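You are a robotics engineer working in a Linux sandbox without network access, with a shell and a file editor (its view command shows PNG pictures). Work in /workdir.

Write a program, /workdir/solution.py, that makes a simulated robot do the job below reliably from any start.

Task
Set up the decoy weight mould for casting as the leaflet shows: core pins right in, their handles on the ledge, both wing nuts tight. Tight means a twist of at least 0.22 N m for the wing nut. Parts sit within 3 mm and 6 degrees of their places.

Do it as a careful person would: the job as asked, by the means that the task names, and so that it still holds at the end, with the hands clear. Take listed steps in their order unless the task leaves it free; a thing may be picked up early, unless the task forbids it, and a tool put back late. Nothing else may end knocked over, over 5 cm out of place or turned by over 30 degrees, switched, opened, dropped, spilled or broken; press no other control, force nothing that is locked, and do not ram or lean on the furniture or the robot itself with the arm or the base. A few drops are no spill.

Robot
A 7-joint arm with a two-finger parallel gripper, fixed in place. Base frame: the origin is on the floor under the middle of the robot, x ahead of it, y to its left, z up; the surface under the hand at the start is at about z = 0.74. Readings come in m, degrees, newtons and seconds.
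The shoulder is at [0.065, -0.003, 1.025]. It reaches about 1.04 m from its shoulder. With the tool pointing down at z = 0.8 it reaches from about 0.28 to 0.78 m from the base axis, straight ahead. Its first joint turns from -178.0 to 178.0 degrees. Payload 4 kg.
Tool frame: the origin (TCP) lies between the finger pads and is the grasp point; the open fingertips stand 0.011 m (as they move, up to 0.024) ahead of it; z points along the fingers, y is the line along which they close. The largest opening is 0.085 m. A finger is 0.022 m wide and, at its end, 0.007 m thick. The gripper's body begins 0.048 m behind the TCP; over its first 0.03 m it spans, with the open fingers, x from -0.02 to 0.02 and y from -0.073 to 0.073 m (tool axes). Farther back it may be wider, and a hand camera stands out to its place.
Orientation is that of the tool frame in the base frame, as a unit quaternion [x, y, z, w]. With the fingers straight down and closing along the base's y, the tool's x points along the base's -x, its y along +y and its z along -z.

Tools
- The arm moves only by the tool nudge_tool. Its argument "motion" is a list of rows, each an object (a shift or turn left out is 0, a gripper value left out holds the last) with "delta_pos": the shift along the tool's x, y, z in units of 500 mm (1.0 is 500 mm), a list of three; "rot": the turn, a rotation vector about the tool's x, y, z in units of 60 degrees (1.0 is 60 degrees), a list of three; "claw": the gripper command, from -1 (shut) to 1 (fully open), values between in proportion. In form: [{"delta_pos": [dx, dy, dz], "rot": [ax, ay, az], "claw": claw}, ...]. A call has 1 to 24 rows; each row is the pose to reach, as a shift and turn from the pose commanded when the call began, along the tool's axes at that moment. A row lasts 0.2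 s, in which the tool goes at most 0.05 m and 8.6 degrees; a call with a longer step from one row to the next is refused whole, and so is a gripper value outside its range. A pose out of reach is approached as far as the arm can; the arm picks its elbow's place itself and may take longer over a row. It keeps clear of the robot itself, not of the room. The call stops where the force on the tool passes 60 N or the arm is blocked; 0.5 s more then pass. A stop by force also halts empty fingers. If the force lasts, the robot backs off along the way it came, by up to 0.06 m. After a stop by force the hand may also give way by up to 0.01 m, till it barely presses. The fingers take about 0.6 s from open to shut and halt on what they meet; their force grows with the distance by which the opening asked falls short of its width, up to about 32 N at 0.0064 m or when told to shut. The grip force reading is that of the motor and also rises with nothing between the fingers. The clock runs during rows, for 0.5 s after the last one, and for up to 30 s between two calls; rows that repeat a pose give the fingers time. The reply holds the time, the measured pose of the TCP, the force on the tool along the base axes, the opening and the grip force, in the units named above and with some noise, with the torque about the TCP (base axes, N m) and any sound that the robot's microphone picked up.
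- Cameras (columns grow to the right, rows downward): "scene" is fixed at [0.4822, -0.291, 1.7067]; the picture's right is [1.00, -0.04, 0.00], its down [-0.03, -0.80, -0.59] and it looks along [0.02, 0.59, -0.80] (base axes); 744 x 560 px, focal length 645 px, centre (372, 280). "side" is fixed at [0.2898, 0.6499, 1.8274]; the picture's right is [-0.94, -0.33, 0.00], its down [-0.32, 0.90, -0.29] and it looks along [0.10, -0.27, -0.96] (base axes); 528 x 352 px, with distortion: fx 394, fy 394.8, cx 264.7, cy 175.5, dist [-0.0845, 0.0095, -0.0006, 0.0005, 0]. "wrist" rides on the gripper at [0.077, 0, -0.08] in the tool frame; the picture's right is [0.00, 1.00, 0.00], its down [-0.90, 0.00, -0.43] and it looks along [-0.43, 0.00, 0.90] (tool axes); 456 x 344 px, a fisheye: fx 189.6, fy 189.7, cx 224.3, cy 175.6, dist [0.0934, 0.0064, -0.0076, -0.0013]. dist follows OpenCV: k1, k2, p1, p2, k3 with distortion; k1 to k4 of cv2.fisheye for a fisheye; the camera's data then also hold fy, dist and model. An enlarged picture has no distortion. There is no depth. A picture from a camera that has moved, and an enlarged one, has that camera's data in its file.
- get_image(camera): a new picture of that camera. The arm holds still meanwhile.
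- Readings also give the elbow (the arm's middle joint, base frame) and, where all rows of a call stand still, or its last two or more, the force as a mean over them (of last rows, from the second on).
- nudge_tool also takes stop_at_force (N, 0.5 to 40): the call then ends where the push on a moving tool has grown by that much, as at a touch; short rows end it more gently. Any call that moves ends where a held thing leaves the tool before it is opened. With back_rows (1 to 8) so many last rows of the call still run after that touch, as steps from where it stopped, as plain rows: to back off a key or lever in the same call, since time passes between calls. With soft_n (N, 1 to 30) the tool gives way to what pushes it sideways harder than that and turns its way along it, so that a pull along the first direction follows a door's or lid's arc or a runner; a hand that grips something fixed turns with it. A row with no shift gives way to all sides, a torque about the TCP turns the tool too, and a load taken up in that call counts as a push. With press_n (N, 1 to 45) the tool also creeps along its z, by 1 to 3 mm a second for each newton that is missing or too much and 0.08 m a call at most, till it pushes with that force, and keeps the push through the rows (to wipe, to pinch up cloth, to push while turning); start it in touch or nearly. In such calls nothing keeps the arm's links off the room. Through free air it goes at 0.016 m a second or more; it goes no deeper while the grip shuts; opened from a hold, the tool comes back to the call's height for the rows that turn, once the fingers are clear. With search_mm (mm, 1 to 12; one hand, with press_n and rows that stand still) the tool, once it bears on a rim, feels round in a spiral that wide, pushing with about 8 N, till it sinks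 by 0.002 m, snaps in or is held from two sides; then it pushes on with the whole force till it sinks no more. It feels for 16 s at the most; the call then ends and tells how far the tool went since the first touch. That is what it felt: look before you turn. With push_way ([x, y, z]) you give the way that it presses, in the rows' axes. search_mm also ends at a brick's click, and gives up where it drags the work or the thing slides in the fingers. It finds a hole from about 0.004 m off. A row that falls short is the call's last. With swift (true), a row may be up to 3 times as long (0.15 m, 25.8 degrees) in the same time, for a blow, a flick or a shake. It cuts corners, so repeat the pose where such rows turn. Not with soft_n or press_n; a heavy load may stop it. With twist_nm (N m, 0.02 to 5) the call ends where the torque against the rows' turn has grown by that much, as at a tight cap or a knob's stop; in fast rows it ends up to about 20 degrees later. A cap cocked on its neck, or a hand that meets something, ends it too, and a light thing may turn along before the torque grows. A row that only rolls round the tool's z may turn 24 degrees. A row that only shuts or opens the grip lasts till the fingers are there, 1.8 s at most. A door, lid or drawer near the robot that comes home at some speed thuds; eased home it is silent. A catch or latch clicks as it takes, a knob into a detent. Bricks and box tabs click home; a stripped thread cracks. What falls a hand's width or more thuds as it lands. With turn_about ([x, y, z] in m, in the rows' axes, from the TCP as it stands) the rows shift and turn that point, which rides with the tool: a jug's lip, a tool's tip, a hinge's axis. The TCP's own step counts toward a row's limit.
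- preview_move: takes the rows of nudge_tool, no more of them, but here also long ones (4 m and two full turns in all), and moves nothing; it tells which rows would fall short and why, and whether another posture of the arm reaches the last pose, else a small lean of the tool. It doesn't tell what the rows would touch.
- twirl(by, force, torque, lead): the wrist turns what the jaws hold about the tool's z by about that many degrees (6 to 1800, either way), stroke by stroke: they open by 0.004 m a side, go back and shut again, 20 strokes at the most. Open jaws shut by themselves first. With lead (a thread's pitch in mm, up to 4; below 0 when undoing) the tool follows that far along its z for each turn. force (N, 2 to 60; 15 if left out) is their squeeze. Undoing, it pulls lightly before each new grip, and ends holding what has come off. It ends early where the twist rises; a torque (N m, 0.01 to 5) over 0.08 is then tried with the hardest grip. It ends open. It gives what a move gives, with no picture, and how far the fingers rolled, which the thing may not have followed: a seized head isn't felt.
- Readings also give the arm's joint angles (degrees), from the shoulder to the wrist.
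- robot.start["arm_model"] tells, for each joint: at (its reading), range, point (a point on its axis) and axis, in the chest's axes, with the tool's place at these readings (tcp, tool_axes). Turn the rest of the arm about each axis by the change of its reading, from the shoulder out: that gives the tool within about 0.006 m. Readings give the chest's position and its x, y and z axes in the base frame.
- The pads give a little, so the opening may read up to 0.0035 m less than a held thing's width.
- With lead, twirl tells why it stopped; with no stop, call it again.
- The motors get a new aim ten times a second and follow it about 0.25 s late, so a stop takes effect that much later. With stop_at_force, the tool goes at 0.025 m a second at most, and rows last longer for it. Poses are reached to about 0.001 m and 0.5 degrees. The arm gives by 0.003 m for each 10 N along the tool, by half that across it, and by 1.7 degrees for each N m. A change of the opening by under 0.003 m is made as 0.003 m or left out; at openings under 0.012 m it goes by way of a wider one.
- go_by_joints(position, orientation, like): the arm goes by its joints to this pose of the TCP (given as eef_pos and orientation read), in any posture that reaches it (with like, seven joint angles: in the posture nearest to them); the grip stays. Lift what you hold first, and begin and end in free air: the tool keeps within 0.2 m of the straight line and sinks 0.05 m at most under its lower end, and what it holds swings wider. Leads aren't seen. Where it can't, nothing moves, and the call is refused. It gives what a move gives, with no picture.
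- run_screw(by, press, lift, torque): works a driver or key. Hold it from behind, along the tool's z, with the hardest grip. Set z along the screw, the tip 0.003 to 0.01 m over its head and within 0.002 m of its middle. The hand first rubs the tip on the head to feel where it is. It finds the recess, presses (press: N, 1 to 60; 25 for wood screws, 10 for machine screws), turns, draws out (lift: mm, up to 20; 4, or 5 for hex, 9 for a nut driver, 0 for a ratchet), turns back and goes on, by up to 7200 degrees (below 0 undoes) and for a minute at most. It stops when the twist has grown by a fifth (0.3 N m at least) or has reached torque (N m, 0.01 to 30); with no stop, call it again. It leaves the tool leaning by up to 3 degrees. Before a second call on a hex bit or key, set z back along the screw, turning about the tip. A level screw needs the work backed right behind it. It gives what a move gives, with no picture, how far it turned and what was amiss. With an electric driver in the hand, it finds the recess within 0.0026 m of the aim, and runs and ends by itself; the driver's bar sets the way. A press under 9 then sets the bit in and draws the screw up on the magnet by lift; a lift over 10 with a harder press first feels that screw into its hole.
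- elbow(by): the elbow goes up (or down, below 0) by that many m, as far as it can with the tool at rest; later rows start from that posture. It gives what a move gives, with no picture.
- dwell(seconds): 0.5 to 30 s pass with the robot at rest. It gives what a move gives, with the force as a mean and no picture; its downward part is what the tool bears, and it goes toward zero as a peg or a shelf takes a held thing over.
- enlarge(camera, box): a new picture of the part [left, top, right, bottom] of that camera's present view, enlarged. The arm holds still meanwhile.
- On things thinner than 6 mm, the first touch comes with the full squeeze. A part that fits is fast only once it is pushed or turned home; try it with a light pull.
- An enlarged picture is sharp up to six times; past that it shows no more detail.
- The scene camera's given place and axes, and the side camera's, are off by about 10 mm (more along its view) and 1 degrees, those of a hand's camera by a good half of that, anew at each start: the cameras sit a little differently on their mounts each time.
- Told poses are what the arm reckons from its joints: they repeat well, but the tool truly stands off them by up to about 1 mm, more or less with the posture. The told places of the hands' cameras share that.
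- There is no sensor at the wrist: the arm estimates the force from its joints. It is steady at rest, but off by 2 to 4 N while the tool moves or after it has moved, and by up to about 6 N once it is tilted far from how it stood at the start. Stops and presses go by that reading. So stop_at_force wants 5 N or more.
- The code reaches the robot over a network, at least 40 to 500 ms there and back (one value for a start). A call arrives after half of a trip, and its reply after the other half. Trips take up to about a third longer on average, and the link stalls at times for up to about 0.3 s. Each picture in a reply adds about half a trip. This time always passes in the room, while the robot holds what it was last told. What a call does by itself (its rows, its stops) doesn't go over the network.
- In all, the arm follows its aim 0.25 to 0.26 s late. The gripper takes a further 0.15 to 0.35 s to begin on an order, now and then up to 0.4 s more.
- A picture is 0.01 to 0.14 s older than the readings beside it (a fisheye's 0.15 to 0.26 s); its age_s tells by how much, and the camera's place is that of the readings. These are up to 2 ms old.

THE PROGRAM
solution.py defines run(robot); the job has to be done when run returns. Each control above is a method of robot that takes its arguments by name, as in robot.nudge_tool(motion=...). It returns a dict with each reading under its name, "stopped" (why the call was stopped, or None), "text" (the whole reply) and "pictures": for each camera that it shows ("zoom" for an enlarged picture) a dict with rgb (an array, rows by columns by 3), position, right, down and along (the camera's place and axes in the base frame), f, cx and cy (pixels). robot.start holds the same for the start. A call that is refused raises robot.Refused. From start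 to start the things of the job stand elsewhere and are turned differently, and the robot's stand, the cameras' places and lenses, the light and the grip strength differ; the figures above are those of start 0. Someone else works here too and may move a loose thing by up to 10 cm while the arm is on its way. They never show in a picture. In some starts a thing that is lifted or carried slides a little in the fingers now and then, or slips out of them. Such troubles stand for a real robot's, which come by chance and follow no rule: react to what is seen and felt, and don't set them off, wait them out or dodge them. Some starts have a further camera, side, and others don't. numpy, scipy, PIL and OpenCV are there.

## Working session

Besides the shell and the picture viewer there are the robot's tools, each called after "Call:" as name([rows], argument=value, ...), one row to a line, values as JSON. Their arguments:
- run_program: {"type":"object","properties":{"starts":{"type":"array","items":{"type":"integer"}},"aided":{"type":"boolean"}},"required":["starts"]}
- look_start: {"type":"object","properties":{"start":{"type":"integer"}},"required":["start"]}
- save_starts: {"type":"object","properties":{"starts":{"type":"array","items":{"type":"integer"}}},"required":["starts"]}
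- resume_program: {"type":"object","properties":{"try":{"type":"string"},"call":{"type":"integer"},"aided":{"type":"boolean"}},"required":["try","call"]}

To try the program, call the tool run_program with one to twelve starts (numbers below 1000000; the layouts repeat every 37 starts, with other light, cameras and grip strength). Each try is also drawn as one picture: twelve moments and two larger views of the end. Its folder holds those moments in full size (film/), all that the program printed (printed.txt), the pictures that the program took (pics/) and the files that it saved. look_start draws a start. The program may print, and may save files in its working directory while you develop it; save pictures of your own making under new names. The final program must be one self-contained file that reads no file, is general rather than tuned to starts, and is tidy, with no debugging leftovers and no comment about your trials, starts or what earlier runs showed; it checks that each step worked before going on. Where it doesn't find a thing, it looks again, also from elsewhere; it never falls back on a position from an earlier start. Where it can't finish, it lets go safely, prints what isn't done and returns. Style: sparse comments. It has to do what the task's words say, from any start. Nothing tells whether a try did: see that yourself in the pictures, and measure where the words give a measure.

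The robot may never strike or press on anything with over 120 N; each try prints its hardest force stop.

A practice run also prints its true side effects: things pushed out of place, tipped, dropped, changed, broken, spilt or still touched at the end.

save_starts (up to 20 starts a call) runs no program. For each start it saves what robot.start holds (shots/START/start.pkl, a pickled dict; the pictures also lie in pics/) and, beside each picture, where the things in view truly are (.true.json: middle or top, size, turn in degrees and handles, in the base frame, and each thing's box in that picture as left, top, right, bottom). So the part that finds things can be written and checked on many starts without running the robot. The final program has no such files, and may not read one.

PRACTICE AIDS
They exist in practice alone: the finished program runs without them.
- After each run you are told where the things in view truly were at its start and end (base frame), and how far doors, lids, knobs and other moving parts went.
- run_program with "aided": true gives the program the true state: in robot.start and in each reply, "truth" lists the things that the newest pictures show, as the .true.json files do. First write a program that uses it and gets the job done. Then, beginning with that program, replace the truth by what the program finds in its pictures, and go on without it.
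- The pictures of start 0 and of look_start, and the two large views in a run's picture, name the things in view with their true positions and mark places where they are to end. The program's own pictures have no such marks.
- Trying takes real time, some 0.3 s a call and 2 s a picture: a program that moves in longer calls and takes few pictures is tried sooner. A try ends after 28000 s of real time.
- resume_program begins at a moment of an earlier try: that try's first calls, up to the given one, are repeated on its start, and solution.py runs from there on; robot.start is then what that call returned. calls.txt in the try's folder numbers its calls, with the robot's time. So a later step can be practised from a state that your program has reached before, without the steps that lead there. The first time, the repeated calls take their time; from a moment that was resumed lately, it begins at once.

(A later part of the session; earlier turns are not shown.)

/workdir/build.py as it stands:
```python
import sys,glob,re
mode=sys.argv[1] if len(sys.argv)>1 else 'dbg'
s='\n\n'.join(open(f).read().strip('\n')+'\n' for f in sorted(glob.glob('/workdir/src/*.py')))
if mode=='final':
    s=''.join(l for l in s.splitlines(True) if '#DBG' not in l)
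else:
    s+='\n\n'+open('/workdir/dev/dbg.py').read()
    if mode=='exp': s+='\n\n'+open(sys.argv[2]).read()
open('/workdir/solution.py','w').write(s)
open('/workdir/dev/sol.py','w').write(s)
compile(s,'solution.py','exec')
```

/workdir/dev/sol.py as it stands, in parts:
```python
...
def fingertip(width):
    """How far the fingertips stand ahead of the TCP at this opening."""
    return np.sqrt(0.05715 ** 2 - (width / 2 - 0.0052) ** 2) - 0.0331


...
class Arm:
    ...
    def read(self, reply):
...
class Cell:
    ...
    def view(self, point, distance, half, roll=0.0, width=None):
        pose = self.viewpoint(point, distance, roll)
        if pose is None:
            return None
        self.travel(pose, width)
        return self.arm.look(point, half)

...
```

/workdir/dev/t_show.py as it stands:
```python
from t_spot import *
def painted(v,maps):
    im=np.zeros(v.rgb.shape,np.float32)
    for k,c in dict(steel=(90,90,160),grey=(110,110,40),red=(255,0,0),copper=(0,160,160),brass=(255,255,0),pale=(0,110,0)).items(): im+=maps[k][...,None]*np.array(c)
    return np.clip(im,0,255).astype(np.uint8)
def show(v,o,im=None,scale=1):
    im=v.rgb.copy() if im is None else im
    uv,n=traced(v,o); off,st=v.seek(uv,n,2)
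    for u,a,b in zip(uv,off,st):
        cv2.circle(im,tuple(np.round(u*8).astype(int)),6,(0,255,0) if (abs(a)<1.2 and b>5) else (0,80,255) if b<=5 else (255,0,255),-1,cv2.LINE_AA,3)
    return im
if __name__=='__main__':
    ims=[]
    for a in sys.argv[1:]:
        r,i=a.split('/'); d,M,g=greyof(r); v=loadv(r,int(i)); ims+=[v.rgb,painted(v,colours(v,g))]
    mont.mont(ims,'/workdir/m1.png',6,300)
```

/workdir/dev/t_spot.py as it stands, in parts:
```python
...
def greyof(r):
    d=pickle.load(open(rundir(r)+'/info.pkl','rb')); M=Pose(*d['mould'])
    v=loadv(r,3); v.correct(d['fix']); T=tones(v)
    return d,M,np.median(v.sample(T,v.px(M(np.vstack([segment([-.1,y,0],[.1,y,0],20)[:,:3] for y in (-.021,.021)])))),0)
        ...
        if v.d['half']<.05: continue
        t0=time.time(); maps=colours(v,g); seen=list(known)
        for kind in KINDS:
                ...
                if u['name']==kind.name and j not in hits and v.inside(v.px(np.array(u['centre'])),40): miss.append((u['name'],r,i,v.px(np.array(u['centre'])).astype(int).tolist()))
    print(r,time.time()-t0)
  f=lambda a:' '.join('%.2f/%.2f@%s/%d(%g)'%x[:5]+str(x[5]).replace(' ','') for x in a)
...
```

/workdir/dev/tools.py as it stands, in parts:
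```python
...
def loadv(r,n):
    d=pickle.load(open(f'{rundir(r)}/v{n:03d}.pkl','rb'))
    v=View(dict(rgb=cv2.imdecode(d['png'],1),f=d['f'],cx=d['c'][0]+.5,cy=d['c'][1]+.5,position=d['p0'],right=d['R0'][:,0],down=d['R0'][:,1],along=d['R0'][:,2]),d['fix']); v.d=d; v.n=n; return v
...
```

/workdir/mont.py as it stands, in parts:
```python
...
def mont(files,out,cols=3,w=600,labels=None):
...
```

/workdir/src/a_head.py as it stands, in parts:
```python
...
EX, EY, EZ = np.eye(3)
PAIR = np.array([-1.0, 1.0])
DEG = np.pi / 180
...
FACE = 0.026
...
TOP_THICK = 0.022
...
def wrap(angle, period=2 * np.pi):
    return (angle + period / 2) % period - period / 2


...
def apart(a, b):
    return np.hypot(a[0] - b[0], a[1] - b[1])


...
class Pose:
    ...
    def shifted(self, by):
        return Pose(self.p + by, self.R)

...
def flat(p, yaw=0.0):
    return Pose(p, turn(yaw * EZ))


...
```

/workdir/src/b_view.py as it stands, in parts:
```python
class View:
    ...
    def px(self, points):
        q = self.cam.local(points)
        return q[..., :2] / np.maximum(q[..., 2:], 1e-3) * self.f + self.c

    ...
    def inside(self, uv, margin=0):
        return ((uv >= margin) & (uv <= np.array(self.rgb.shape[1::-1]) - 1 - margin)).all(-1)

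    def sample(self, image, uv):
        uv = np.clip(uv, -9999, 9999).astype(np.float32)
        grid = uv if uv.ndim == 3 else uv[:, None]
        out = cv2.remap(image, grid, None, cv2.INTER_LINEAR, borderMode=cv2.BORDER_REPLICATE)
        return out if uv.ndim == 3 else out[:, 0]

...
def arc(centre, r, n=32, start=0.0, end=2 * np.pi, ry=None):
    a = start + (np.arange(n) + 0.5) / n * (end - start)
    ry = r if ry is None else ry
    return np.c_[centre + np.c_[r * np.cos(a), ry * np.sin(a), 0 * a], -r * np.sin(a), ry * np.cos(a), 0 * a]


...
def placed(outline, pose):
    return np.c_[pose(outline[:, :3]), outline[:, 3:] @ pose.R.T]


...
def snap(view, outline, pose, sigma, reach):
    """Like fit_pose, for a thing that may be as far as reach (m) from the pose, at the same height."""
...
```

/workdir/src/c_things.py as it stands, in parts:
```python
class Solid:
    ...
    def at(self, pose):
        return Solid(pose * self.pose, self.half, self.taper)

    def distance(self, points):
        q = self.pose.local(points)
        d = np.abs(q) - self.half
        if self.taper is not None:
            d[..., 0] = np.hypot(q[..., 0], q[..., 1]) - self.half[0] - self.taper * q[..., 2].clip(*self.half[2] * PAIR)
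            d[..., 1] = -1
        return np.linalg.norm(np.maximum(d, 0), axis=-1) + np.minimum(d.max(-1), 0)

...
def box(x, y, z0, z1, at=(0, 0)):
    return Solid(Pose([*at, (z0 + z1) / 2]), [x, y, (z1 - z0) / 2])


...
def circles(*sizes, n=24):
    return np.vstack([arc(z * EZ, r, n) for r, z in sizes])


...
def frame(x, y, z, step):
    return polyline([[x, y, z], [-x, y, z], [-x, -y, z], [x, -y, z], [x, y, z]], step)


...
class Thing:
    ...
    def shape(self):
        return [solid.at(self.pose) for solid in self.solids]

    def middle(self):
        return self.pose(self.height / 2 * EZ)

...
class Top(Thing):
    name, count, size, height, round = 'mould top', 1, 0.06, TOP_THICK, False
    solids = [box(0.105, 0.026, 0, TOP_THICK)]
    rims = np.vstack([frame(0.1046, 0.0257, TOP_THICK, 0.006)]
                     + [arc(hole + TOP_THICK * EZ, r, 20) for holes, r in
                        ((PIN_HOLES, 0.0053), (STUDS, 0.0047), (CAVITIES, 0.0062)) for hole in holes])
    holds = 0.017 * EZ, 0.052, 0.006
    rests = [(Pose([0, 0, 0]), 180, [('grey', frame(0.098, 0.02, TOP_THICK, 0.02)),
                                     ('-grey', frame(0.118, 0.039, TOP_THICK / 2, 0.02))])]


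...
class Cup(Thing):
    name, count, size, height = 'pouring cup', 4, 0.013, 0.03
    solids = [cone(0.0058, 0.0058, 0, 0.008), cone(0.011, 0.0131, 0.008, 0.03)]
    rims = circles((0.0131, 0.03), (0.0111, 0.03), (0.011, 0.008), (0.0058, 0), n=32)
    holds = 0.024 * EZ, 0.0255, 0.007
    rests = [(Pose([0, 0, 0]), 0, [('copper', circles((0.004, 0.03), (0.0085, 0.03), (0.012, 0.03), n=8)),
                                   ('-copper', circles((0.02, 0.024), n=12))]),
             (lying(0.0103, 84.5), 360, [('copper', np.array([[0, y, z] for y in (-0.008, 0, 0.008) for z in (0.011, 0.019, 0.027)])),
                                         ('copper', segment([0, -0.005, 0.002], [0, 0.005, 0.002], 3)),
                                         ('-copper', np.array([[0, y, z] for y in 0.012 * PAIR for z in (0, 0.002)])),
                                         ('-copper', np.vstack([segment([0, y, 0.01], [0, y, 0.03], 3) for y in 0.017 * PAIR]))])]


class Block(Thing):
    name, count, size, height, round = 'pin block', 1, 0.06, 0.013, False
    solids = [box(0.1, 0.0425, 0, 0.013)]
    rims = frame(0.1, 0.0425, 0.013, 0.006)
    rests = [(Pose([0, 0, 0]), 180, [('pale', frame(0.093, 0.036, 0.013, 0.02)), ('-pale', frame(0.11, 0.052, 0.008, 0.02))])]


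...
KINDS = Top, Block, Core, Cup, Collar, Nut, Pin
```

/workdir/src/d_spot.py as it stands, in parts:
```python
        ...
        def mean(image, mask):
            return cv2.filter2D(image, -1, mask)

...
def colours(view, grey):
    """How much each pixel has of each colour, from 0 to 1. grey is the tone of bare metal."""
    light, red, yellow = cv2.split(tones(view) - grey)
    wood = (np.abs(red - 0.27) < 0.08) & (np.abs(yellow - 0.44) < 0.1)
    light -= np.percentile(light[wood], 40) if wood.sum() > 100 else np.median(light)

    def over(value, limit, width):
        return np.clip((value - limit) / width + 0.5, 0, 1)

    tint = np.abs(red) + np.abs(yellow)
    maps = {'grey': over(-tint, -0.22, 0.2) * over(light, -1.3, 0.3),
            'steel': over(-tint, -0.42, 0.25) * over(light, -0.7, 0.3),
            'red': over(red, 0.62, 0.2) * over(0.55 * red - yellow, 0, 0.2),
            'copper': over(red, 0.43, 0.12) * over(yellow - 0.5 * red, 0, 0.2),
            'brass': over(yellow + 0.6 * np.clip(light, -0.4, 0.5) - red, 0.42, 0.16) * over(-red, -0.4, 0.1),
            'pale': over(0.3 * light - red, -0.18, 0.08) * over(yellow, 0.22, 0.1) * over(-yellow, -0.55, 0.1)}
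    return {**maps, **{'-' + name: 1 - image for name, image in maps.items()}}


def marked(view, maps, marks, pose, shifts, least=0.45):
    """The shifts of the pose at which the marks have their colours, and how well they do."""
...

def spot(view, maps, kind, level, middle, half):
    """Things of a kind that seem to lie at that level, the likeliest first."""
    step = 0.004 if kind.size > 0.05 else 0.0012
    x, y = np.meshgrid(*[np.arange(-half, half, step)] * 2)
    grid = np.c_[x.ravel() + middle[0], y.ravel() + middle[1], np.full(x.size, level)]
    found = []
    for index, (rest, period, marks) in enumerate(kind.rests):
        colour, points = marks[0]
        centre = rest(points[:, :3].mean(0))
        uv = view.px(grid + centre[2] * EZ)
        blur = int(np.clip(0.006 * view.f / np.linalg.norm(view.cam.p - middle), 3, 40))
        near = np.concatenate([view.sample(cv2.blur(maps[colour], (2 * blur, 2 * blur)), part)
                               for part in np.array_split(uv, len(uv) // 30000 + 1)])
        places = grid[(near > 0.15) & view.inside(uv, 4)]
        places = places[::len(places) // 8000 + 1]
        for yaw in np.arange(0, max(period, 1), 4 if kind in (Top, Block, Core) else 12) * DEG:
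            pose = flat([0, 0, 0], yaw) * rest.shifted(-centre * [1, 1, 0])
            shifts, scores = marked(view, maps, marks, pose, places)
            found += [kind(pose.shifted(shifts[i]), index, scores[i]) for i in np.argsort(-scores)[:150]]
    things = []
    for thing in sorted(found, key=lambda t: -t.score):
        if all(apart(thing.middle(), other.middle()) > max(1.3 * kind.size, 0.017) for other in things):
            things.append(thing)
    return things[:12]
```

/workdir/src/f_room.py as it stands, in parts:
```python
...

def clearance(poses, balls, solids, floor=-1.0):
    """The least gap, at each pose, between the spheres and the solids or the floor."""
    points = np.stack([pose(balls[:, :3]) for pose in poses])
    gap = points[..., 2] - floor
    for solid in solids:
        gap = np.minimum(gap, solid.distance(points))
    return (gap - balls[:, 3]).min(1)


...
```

View /workdir/m1.png

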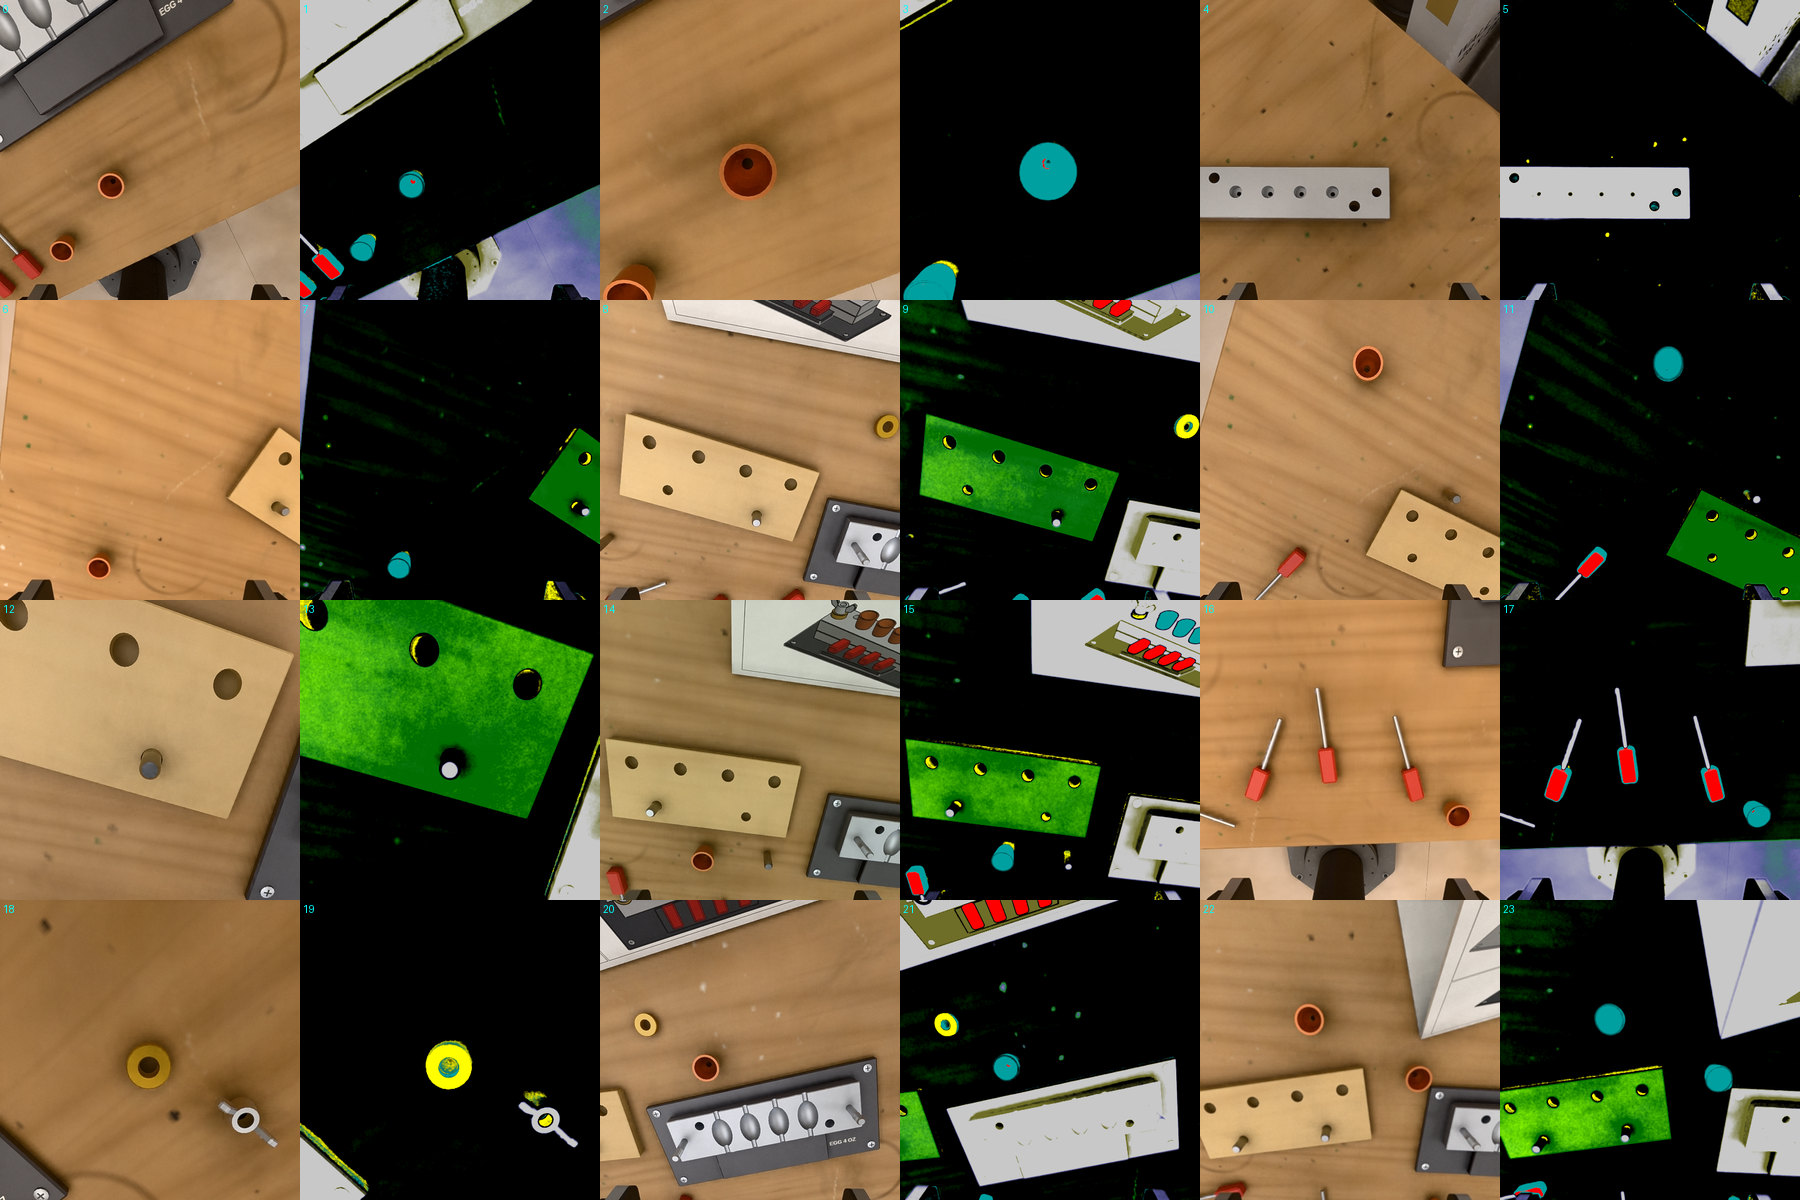

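View /workdir/m2.png

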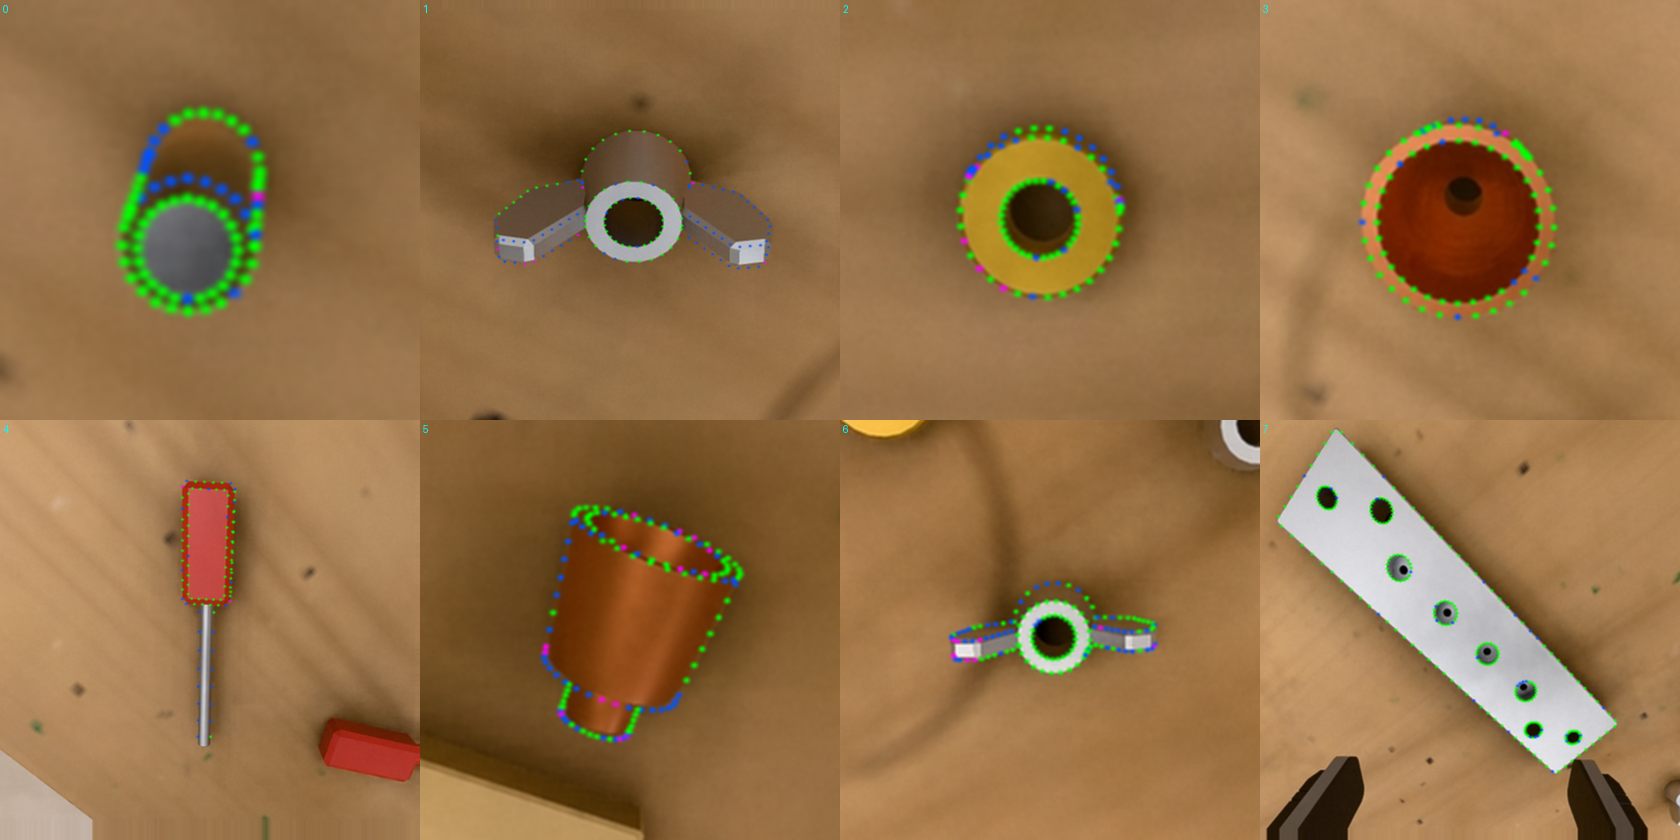

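```bash
cd /workdir; python3 - <<'E'
s=open('src/d_spot.py').read()
s=s[:s.index('def spot(view')]
s=s.replace("""            'pale': over(0.3 * light - red, -0.18, 0.08) * over(yellow, 0.22, 0.1) * over(-yellow, -0.55, 0.1)}""",
"""            'pale': over(0.3 * light - red, -0.18, 0.08) * over(yellow, 0.22, 0.1) * over(-yellow, -0.55, 0.1),
            'wood': over(-np.abs(red - 0.26), -0.14, 0.05) * over(-np.abs(yellow - 0.5), -0.22, 0.05) * over(light, -0.9, 0.2)}""")
s=s.replace("over(yellow + 0.6 * np.clip(light, -0.4, 0.5) - red, 0.42, 0.16) * over(-red, -0.4, 0.1)","over(yellow + 0.6 * np.clip(light, -1, 0.5) - red, 0.45, 0.14) * over(-red, -0.4, 0.1)")
s+='''def spot(view, maps, kind, index, level, middle, half):
    """Things of a kind that, by their colours, lie in that way and at that level."""
    rest, period, marks = kind.rests[index]
    x, y = np.meshgrid(*[np.arange(-half, half, 0.003 if kind.size > 0.05 else 0.0012)] * 2)
    grid = np.c_[x.ravel() + middle[0], y.ravel() + middle[1], np.full(x.size, level)]
    colour, points = marks[0]
    centre = rest(points[:, :3].mean(0))
    blur = int(np.clip(1.4 * kind.size * view.f / np.linalg.norm(view.cam.p - middle), 6, 40))
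    near = cv2.blur(maps[colour], (blur, blur))
    uv = view.px(grid + centre[2] * EZ)
    seen = view.inside(uv, 4)
    column, row = uv[seen].astype(int).T
    places = grid[seen][near[row, column] > 0.15]
    found = []
    for yaw in np.arange(0, max(period, 1), 3 if kind in (Top, Block, Core) else 12) * DEG:
        pose = flat([0, 0, 0], yaw) * rest.shifted(-centre * [1, 1, 0])
        shifts, scores = marked(view, maps, marks, pose, places[::len(places) // 6000 + 1])
        found += [(score, *shift, yaw) for shift, score in zip(shifts, scores)]
    found, things = np.array(found).reshape(-1, 5), []
    while len(found) and len(things) < 10:
        best = found[found[:, 0].argmax()]
        close = np.hypot(*(found[:, 1:3] - best[1:3]).T) < max(1.3 * kind.size, 0.017)
        ties = found[close & (found[:, 0] > best[0] - 0.02)]
        turns = wrap(ties[:, 4] - best[4], max(period, 1) * DEG)
        pose = flat(ties[:, 1:4].mean(0), best[4] + turns[np.abs(turns) < 0.5].mean())
        things.append(kind(pose * rest.shifted(-centre * [1, 1, 0]), index, best[0]))
        found = found[~close]
    return things


def hidden(point, eye, solids, margin):
    ray = point + np.linspace(0, 1, 80)[:, None] * (eye - point)
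    return any(solid.distance(ray).min() < margin for solid in solids)


def rate(thing, view, maps):
    """Lays the thing on the view's edges and scores it by edges and colours."""
    turning = 0.06 if thing.rests[thing.rest][1] else 0
    thing.pose, share = snap(view, thing.outline, thing.pose, [0.002, 0.002, 0, 0, 0, turning], 0.003)
    _, score = marked(view, maps, thing.rests[thing.rest][2], thing.pose, np.zeros((1, 3)), 0)
    thing.score = score[0] + share
    thing.parts = score[0], share  #DBG
'''
open('src/d_spot.py','w').write(s)
s=open('src/c_things.py').read()
s=s.replace("""[('grey', frame(0.098, 0.02, TOP_THICK, 0.02)),
                                     ('-grey', frame(0.118, 0.039, TOP_THICK / 2, 0.02))]""","""[('grey', frame(0.101, 0.022, TOP_THICK, 0.015)),
                                     ('-grey', frame(0.11, 0.031, TOP_THICK, 0.015))]""")
s=s.replace("frame(0.093, 0.036, 0.013, 0.02)), ('-pale', frame(0.11, 0.052, 0.008, 0.02))","frame(0.096, 0.038, 0.013, 0.015)), ('-pale', frame(0.105, 0.047, 0.013, 0.015))")
s=s.replace("circles((0.004, 0.03), (0.0085, 0.03), (0.012, 0.03), n=8)","circles((0.005, 0.03), (0.0105, 0.03), n=12)")
s=s.replace("('-copper', circles((0.02, 0.024), n=12))","('-copper', circles((0.017, 0.027), n=16))")
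open('src/c_things.py','w').write(s)
s=open('src/f_room.py').read()
s=s.replace("def clearance(",'''def fingers(tool, width):
    """The fingers as solids, for what they hide."""
    tip, y = fingertip(width), width / 2
    return [part.at(tool) for s in PAIR for part in (box(0.0115, 0.004, tip - 0.04, tip, (0, s * (y + 0.0035))),
                                                     box(0.0115, 0.007, tip - 0.04, tip - 0.01, (0, s * (y + 0.007))),
                                                     box(0.02, 0.018, -0.07, tip - 0.037, (0, s * (y + 0.016))))]


def clearance(''')
open('src/f_room.py','w').write(s)
s=open('dev/t_spot.py').read()
a=s.index("        t0=time.time()"); b=s.index("    print(r,time")
s=s[:a]+'''        t0=time.time(); maps=colours(v,g); solids=[s for o in known for s in o.shape()]+fingers(v.tool,v.d['width'])
        for kind in KINDS:
            hits=set(); C=[]
            for index in range(len(kind.rests)):
              for t in spot(v,maps,kind,index,M.p[2]-FACE,v.d['point'],v.d['half']*1.4):
                m=t.middle(); uv=v.px(arc(m,1.3*kind.size+.012,24)[:,:3]); uv=uv[v.inside(uv)]
                if len(uv)<8 or v.sample(maps['wood'],uv).mean()<.4 or hidden(m,v.cam.p,solids,.004): continue
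                rate(t,v,maps); C.append(t)
            mine=[]
            for t in sorted(C,key=lambda t:-t.score+.1*t.rest):
                if any(apart(t.middle(),o.middle())<max(.02,kind.size) for o in mine): continue
                mine.append(t); m=t.middle()
                if kind is Core: m=t.pose([0,.0275,.008])
                near=[(apart(m,u['centre']),j,u) for j,u in enumerate(d['truth']) if u['name']==kind.name]
                e,j,u=min(near) if near else (1,0,0)
                ok=e<.006 and bool(u['tilt'])==bool(t.rest)
                if kind is Block and not near: ok=True
                if ok: hits.add(j)
                if t.score>1.1 and kind is not Block: solids+=t.shape()
                (G if ok else B)[kind.name,t.rest].append((round(t.parts[0],2),round(t.parts[1],2),r,i,round(e*1e3,1),tuple(v.px(m).astype(int).tolist())))
            for j,u in enumerate(d['truth']):
                if u['name']==kind.name and j not in hits and v.inside(v.px(np.array(u['centre'])),40): miss.append((u['name'],r,i,v.px(np.array(u['centre'])).astype(int).tolist()))
'''+s[b:]
open('dev/t_spot.py','w').write(s)
E
python3 build.py; cd dev; time python3 t_spot.py 6:8 6:9 7:1 7:2 7:5 7:13
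```

```text
6:8 0.5653483867645264
6:9 0.5926880836486816
7:1 0.6253347396850586
7:2 0.6368007659912109
7:5 0.809950590133667
7:13 0.5759971141815186
('brass collar', 0) 38 1 err [1.4 1.9]
   good 0.59/0.89@7:1/11(1.4)(453,13) 1.00/0.48@7:1/22(1.3)(127,94) 1.00/0.54@7:13/19(1)(161,81) 1.00/0.58@6:8/20(1.6)(63,174)
   bad  0.47/0.11@7:13/24(371.1)(0,319)
('core pin', 0) 52 1 err [1.  1.6]
   good 0.47/0.19@7:5/7(0.9)(8,168) 0.43/0.79@6:8/7(1.6)(1,234) 0.81/0.61@7:2/19(0.8)(207,446) 0.70/0.79@6:8/8(1.2)(444,371)
   bad  0.57/0.09@7:1/25(70.5)(15,402)
('guide pin', 0) 32 428 err [1.2 3. ]
   good 0.49/0.55@7:13/9(4.9)(308,418) 0.90/0.35@7:13/10(3.2)(191,354) 1.00/0.41@7:1/10(1.1)(65,203) 1.00/0.43@7:13/17(0.5)(227,244)
   bad  0.86/0.40@7:2/6(294.5)(199,386) 0.90/0.32@7:2/7(260)(270,384) 0.97/0.25@7:5/13(342.6)(187,439) 0.98/0.24@7:5/24(402.2)(363,20)
('guide pin', 1) 0 104 err [0. 0.]
   good 
   bad  0.96/0.50@7:2/10(80.4)(80,433) 0.86/0.40@6:9/7(282.3)(33,331) 0.75/0.49@7:1/13(443.4)(183,442) 0.73/0.41@7:1/8(339.6)(258,417)
('mould top', 0) 15 104 err [1.3 1.9]
   good 0.81/0.71@6:8/12(1.5)(397,80) 0.74/0.80@7:2/12(1.7)(349,41) 1.00/0.70@7:13/15(1.1)(173,304) 1.00/0.72@7:13/26(0.8)(228,258)
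   bad  0.74/0.42@7:2/12(63.7)(408,137) 0.74/0.39@7:5/13(31.1)(169,54) 0.83/0.29@6:9/25(74)(242,382) 0.72/0.38@6:8/15(76.6)(18,295)
('pin block', 0) 37 18 err [1000. 1000.]
   good 0.35/0.10@6:8/10(1000)(171,370) 0.36/0.09@7:13/9(1000)(277,395) 0.45/0.01@6:9/17(1000)(408,69) 0.46/0.06@7:13/10(1000)(24,197)
   bad  0.78/0.64@7:1/10(80.6)(31,281) 0.60/0.82@7:2/16(835.7)(101,31) 0.80/0.61@7:5/10(76.1)(50,275) 0.80/0.55@7:2/10(78.7)(70,245)
('pouring cup', 0) 47 29 err [1.2 1.7]
   good 0.44/0.77@6:8/23(1.5)(53,433) 0.86/0.44@6:9/6(0.7)(136,379) 0.81/0.49@7:13/11(1.9)(24,312) 0.90/0.42@7:13/6(1.3)(75,255)
   bad  0.77/0.21@6:9/13(21.6)(24,407) 0.79/0.17@7:2/10(121.5)(293,441) 0.69/0.25@6:8/6(85.4)(15,419) 0.69/0.24@7:5/9(19.7)(342,444)
('pouring cup', 1) 2 15 err [1.  1.1]
   good 1.00/0.49@6:8/24(1.1)(222,249) 1.00/0.70@6:8/10(0.8)(217,280)
   bad  0.86/0.21@6:9/13(2.4)(9,422) 0.72/0.29@7:13/8(161.3)(432,384) 0.64/0.28@7:1/8(20.3)(429,404) 0.60/0.28@7:2/9(119.6)(90,434)
('wing nut', 0) 37 266 err [1.2 2. ]
   good 1.00/0.45@7:13/13(1.7)(225,190) 1.00/0.48@7:13/21(1.2)(225,245) 0.90/0.68@7:5/6(1.7)(443,275) 1.00/0.59@6:8/13(1.1)(168,168)
   bad  0.57/0.41@7:2/11(366.1)(251,4) 0.67/0.31@7:5/12(380.8)(9,222) 0.61/0.36@7:5/7(513.3)(7,189) 0.61/0.34@6:9/12(354.8)(142,30)
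[]
real	1m48.244s
user	2m17.275s
sys	0m1.983s
```

```bash
cd /workdir; grep -h -A12 '"pin block"' shots/*/pics/*.true.json | tr -d ' \n' | sed 's/"name"/\n/g' | grep pinblock | cut -c1-150 | sort -u | head -8; cat > dev/m9.py <<'E'
from t_show import *
ims=[]
for r,i in (('7:1',10),('7:2',10),('7:5',10),('7:13',10)):
    d,M,g=greyof(r); v=loadv(r,i); maps=colours(v,g); im=v.rgb.copy()
    for t in spot(v,maps,Block,0,M.p[2]-FACE,v.d['point'],.21)[:1]:
        rate(t,v,maps); im=show(v,placed(t.rims,t.pose),im); print(t.parts,t.pose.p,[u for u in d['truth'] if u['name']=='pin block'])
    ims.append(im)
mont.mont(ims,'/workdir/m1.png',4,400)
E
cd dev; python3 m9.py
```

```text
:"pinblock","centre":[0.347,0.562,0.746],"size":[0.2,0.085,0.013],"yaw":-44.0,"tilt":0,"foot_top_z":[0.74,0.753],"box":[223,215,285,297]}]}--{"time_s"
:"pinblock","centre":[0.347,0.562,0.746],"size":[0.2,0.085,0.013],"yaw":-44.0,"tilt":0,"foot_top_z":[0.74,0.753],"box":[239,188,339,265]}]}--{"time_s"
:"pinblock","centre":[0.347,0.562,0.746],"size":[0.2,0.085,0.013],"yaw":-44.0,"tilt":0,"foot_top_z":[0.74,0.753],"box":[257,125,340,206]}]}--{"time_s"
:"pinblock","centre":[0.362,0.5,0.746],"size":[0.2,0.085,0.013],"yaw":-43.0,"tilt":0,"foot_top_z":[0.74,0.753],"box":[161,142,235,181]}]}--{"time_s":0
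:"pinblock","centre":[0.362,0.5,0.746],"size":[0.2,0.085,0.013],"yaw":-43.0,"tilt":0,"foot_top_z":[0.74,0.753],"box":[212,171,294,240]}]}--{"time_s":0
:"pinblock","centre":[0.362,0.5,0.746],"size":[0.2,0.085,0.013],"yaw":-43.0,"tilt":0,"foot_top_z":[0.74,0.753],"box":[278,210,365,284]}]}--{"time_s":0
:"pinblock","centre":[0.366,0.492,0.746],"size":[0.2,0.085,0.013],"yaw":-45.0,"tilt":0,"foot_top_z":[0.74,0.753],"box":[205,70,271,128]}]}--{"time_s":
:"pinblock","centre":[0.366,0.492,0.746],"size":[0.2,0.085,0.013],"yaw":-45.0,"tilt":0,"foot_top_z":[0.74,0.753],"box":[245,104,332,187]}]}--{"time_s"
(np.float64(1.0), 0.9294117647058824) [0.3879757  0.53072392 0.73977397] [{'name': 'pin block', 'centre': [0.389, 0.53, 0.746], 'size': [0.2, 0.085, 0.013], 'yaw': -45.0, 'tilt': 0, 'foot_top_z': [0.74, 0.753]}]
(np.float64(1.0), 0.8775510204081632) [0.56795209 0.12355093 0.73953941] [{'name': 'pin block', 'centre': [0.567, 0.123, 0.746], 'size': [0.2, 0.085, 0.013], 'yaw': -96.0, 'tilt': 0, 'foot_top_z': [0.74, 0.753]}]
(np.float64(1.0), 0.8571428571428571) [0.36674743 0.49171716 0.73983968] [{'name': 'pin block', 'centre': [0.366, 0.492, 0.746], 'size': [0.2, 0.085, 0.013], 'yaw': -45.0, 'tilt': 0, 'foot_top_z': [0.74, 0.753]}]
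(np.float64(0.9774411706363453), 0.9166666666666666) [0.43437071 0.52836875 0.73962125] []
```

View /workdir/m1.png

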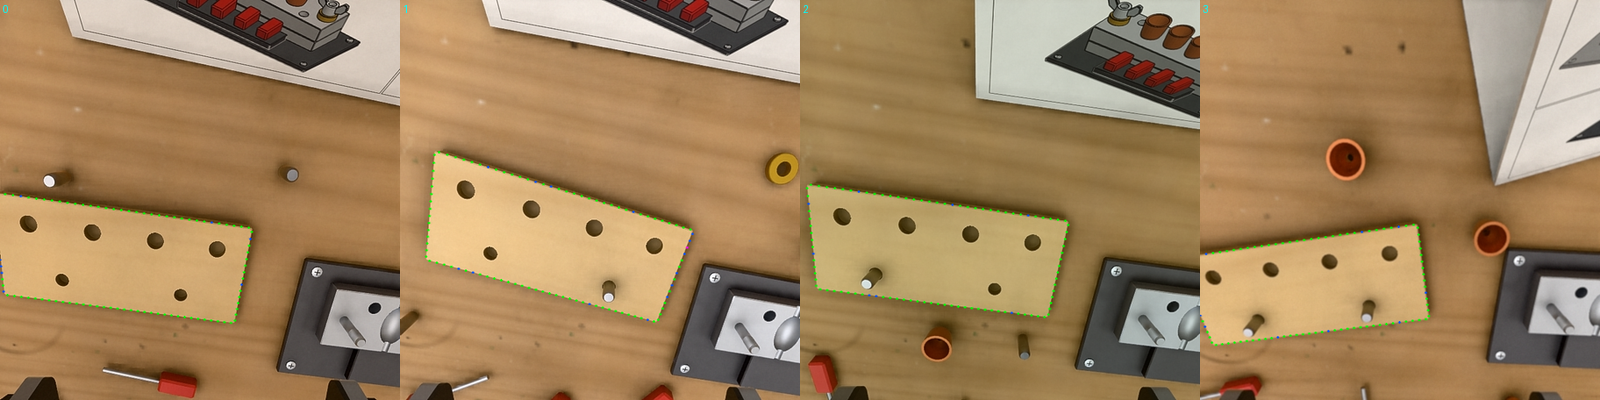

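```bash
cd /workdir; python3 - <<'E'
import json,glob,collections
C=collections.Counter()
for s in range(20):
    seen=set()
    for f in glob.glob(f'shots/{s}/pics/*.true.json'):
        d=json.load(open(f)); L=[v for v in d.values() if isinstance(v,list)][0]
        for t in L:
            k=(t['name'],tuple(t['centre']))
            if k not in seen: seen.add(k); C[t['name'],t['tilt'],tuple(t['foot_top_z'])]+=1
for k,v in sorted(C.items()): print(k,v)
E
sed -n 1,12p runs/007_start1/say.txt | cut -c1-220; tail -3 runs/007_start1/calls.txt | cut -c1-200
```

```text
('brass collar', 0, (0.74, 0.748)) 40
('core pin', 0, (0.74, 0.756)) 80
('guide pin', 0, (0.74, 0.772)) 14
('guide pin', 0, (0.744, 0.776)) 26
('mould top', 0, (0.74, 0.762)) 20
('pin block', 0, (0.74, 0.753)) 10
('pouring cup', 0, (0.74, 0.77)) 79
('pouring cup', 84, (0.734, 0.769)) 1
('wing nut', 0, (0.74, 0.76)) 40
[c2 t6 r4] base 0.5756 [0.615,0.305,0.766]
[c2 t6 r5] leaflet 0.78168833 [-0.1317,0.1674,-0.026] -2.632
[c2 t6 r5] travel gap 0.122 rise 0 bow 0
[c3 t11 r7] rows 14  to [0.5929,0.299,0.9305] err [0.4,-0.6,0.9] [-0.3,-0.1,0.] F [-0.7,1.45,0.02] T [-0.32,-0.33,0.09] w 0.0853 q [12,57,77,5]  
[c4 t11 r8] base view 0.562 [0.87, 0.12, 0.89, 0.87] [0.5681,0.3196,0.7656]
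[c4 t11 r8] travel gap 0.08023 rise 0 bow 0
[c5 t15 r9] rows 13  to [0.544,0.349,0.8717] err [0.6,-0.1,0.5] [0.,0.1,0.1] F [-0.38,0.03,1.03] T [-0.05,-0.39,0.03] w 0.0853 q [28,67,69,-69]  
[c6 t15 r10] base view 0.6017 [0.36, 0.89, 0.36, 0.35] [0.5743,0.3209,0.7652]
[c6 t15 r10] travel gap 0.06349 rise 0 bow 0
[c7 t20 r12] rows 23  to [0.5856,0.2834,0.8716] err [-0.4,0.3,0.2] [0.1,-0.1,-0.1] F [-0.82,1.32,0.26] T [-0.32,-0.2,0.03] w 0.0853 q [-9,66,66,79]  
[c8 t20 r13] base view 0.6225 [0.91, 0.92, 0.91, 0.92] [0.5719,0.3182,0.7658]
[c8 t20 r13] travel gap 0.05453 rise 0 bow 0
55 80.7 s enlarge
56 86.1 s nudge_tool
57 86.2 s enlarge
```

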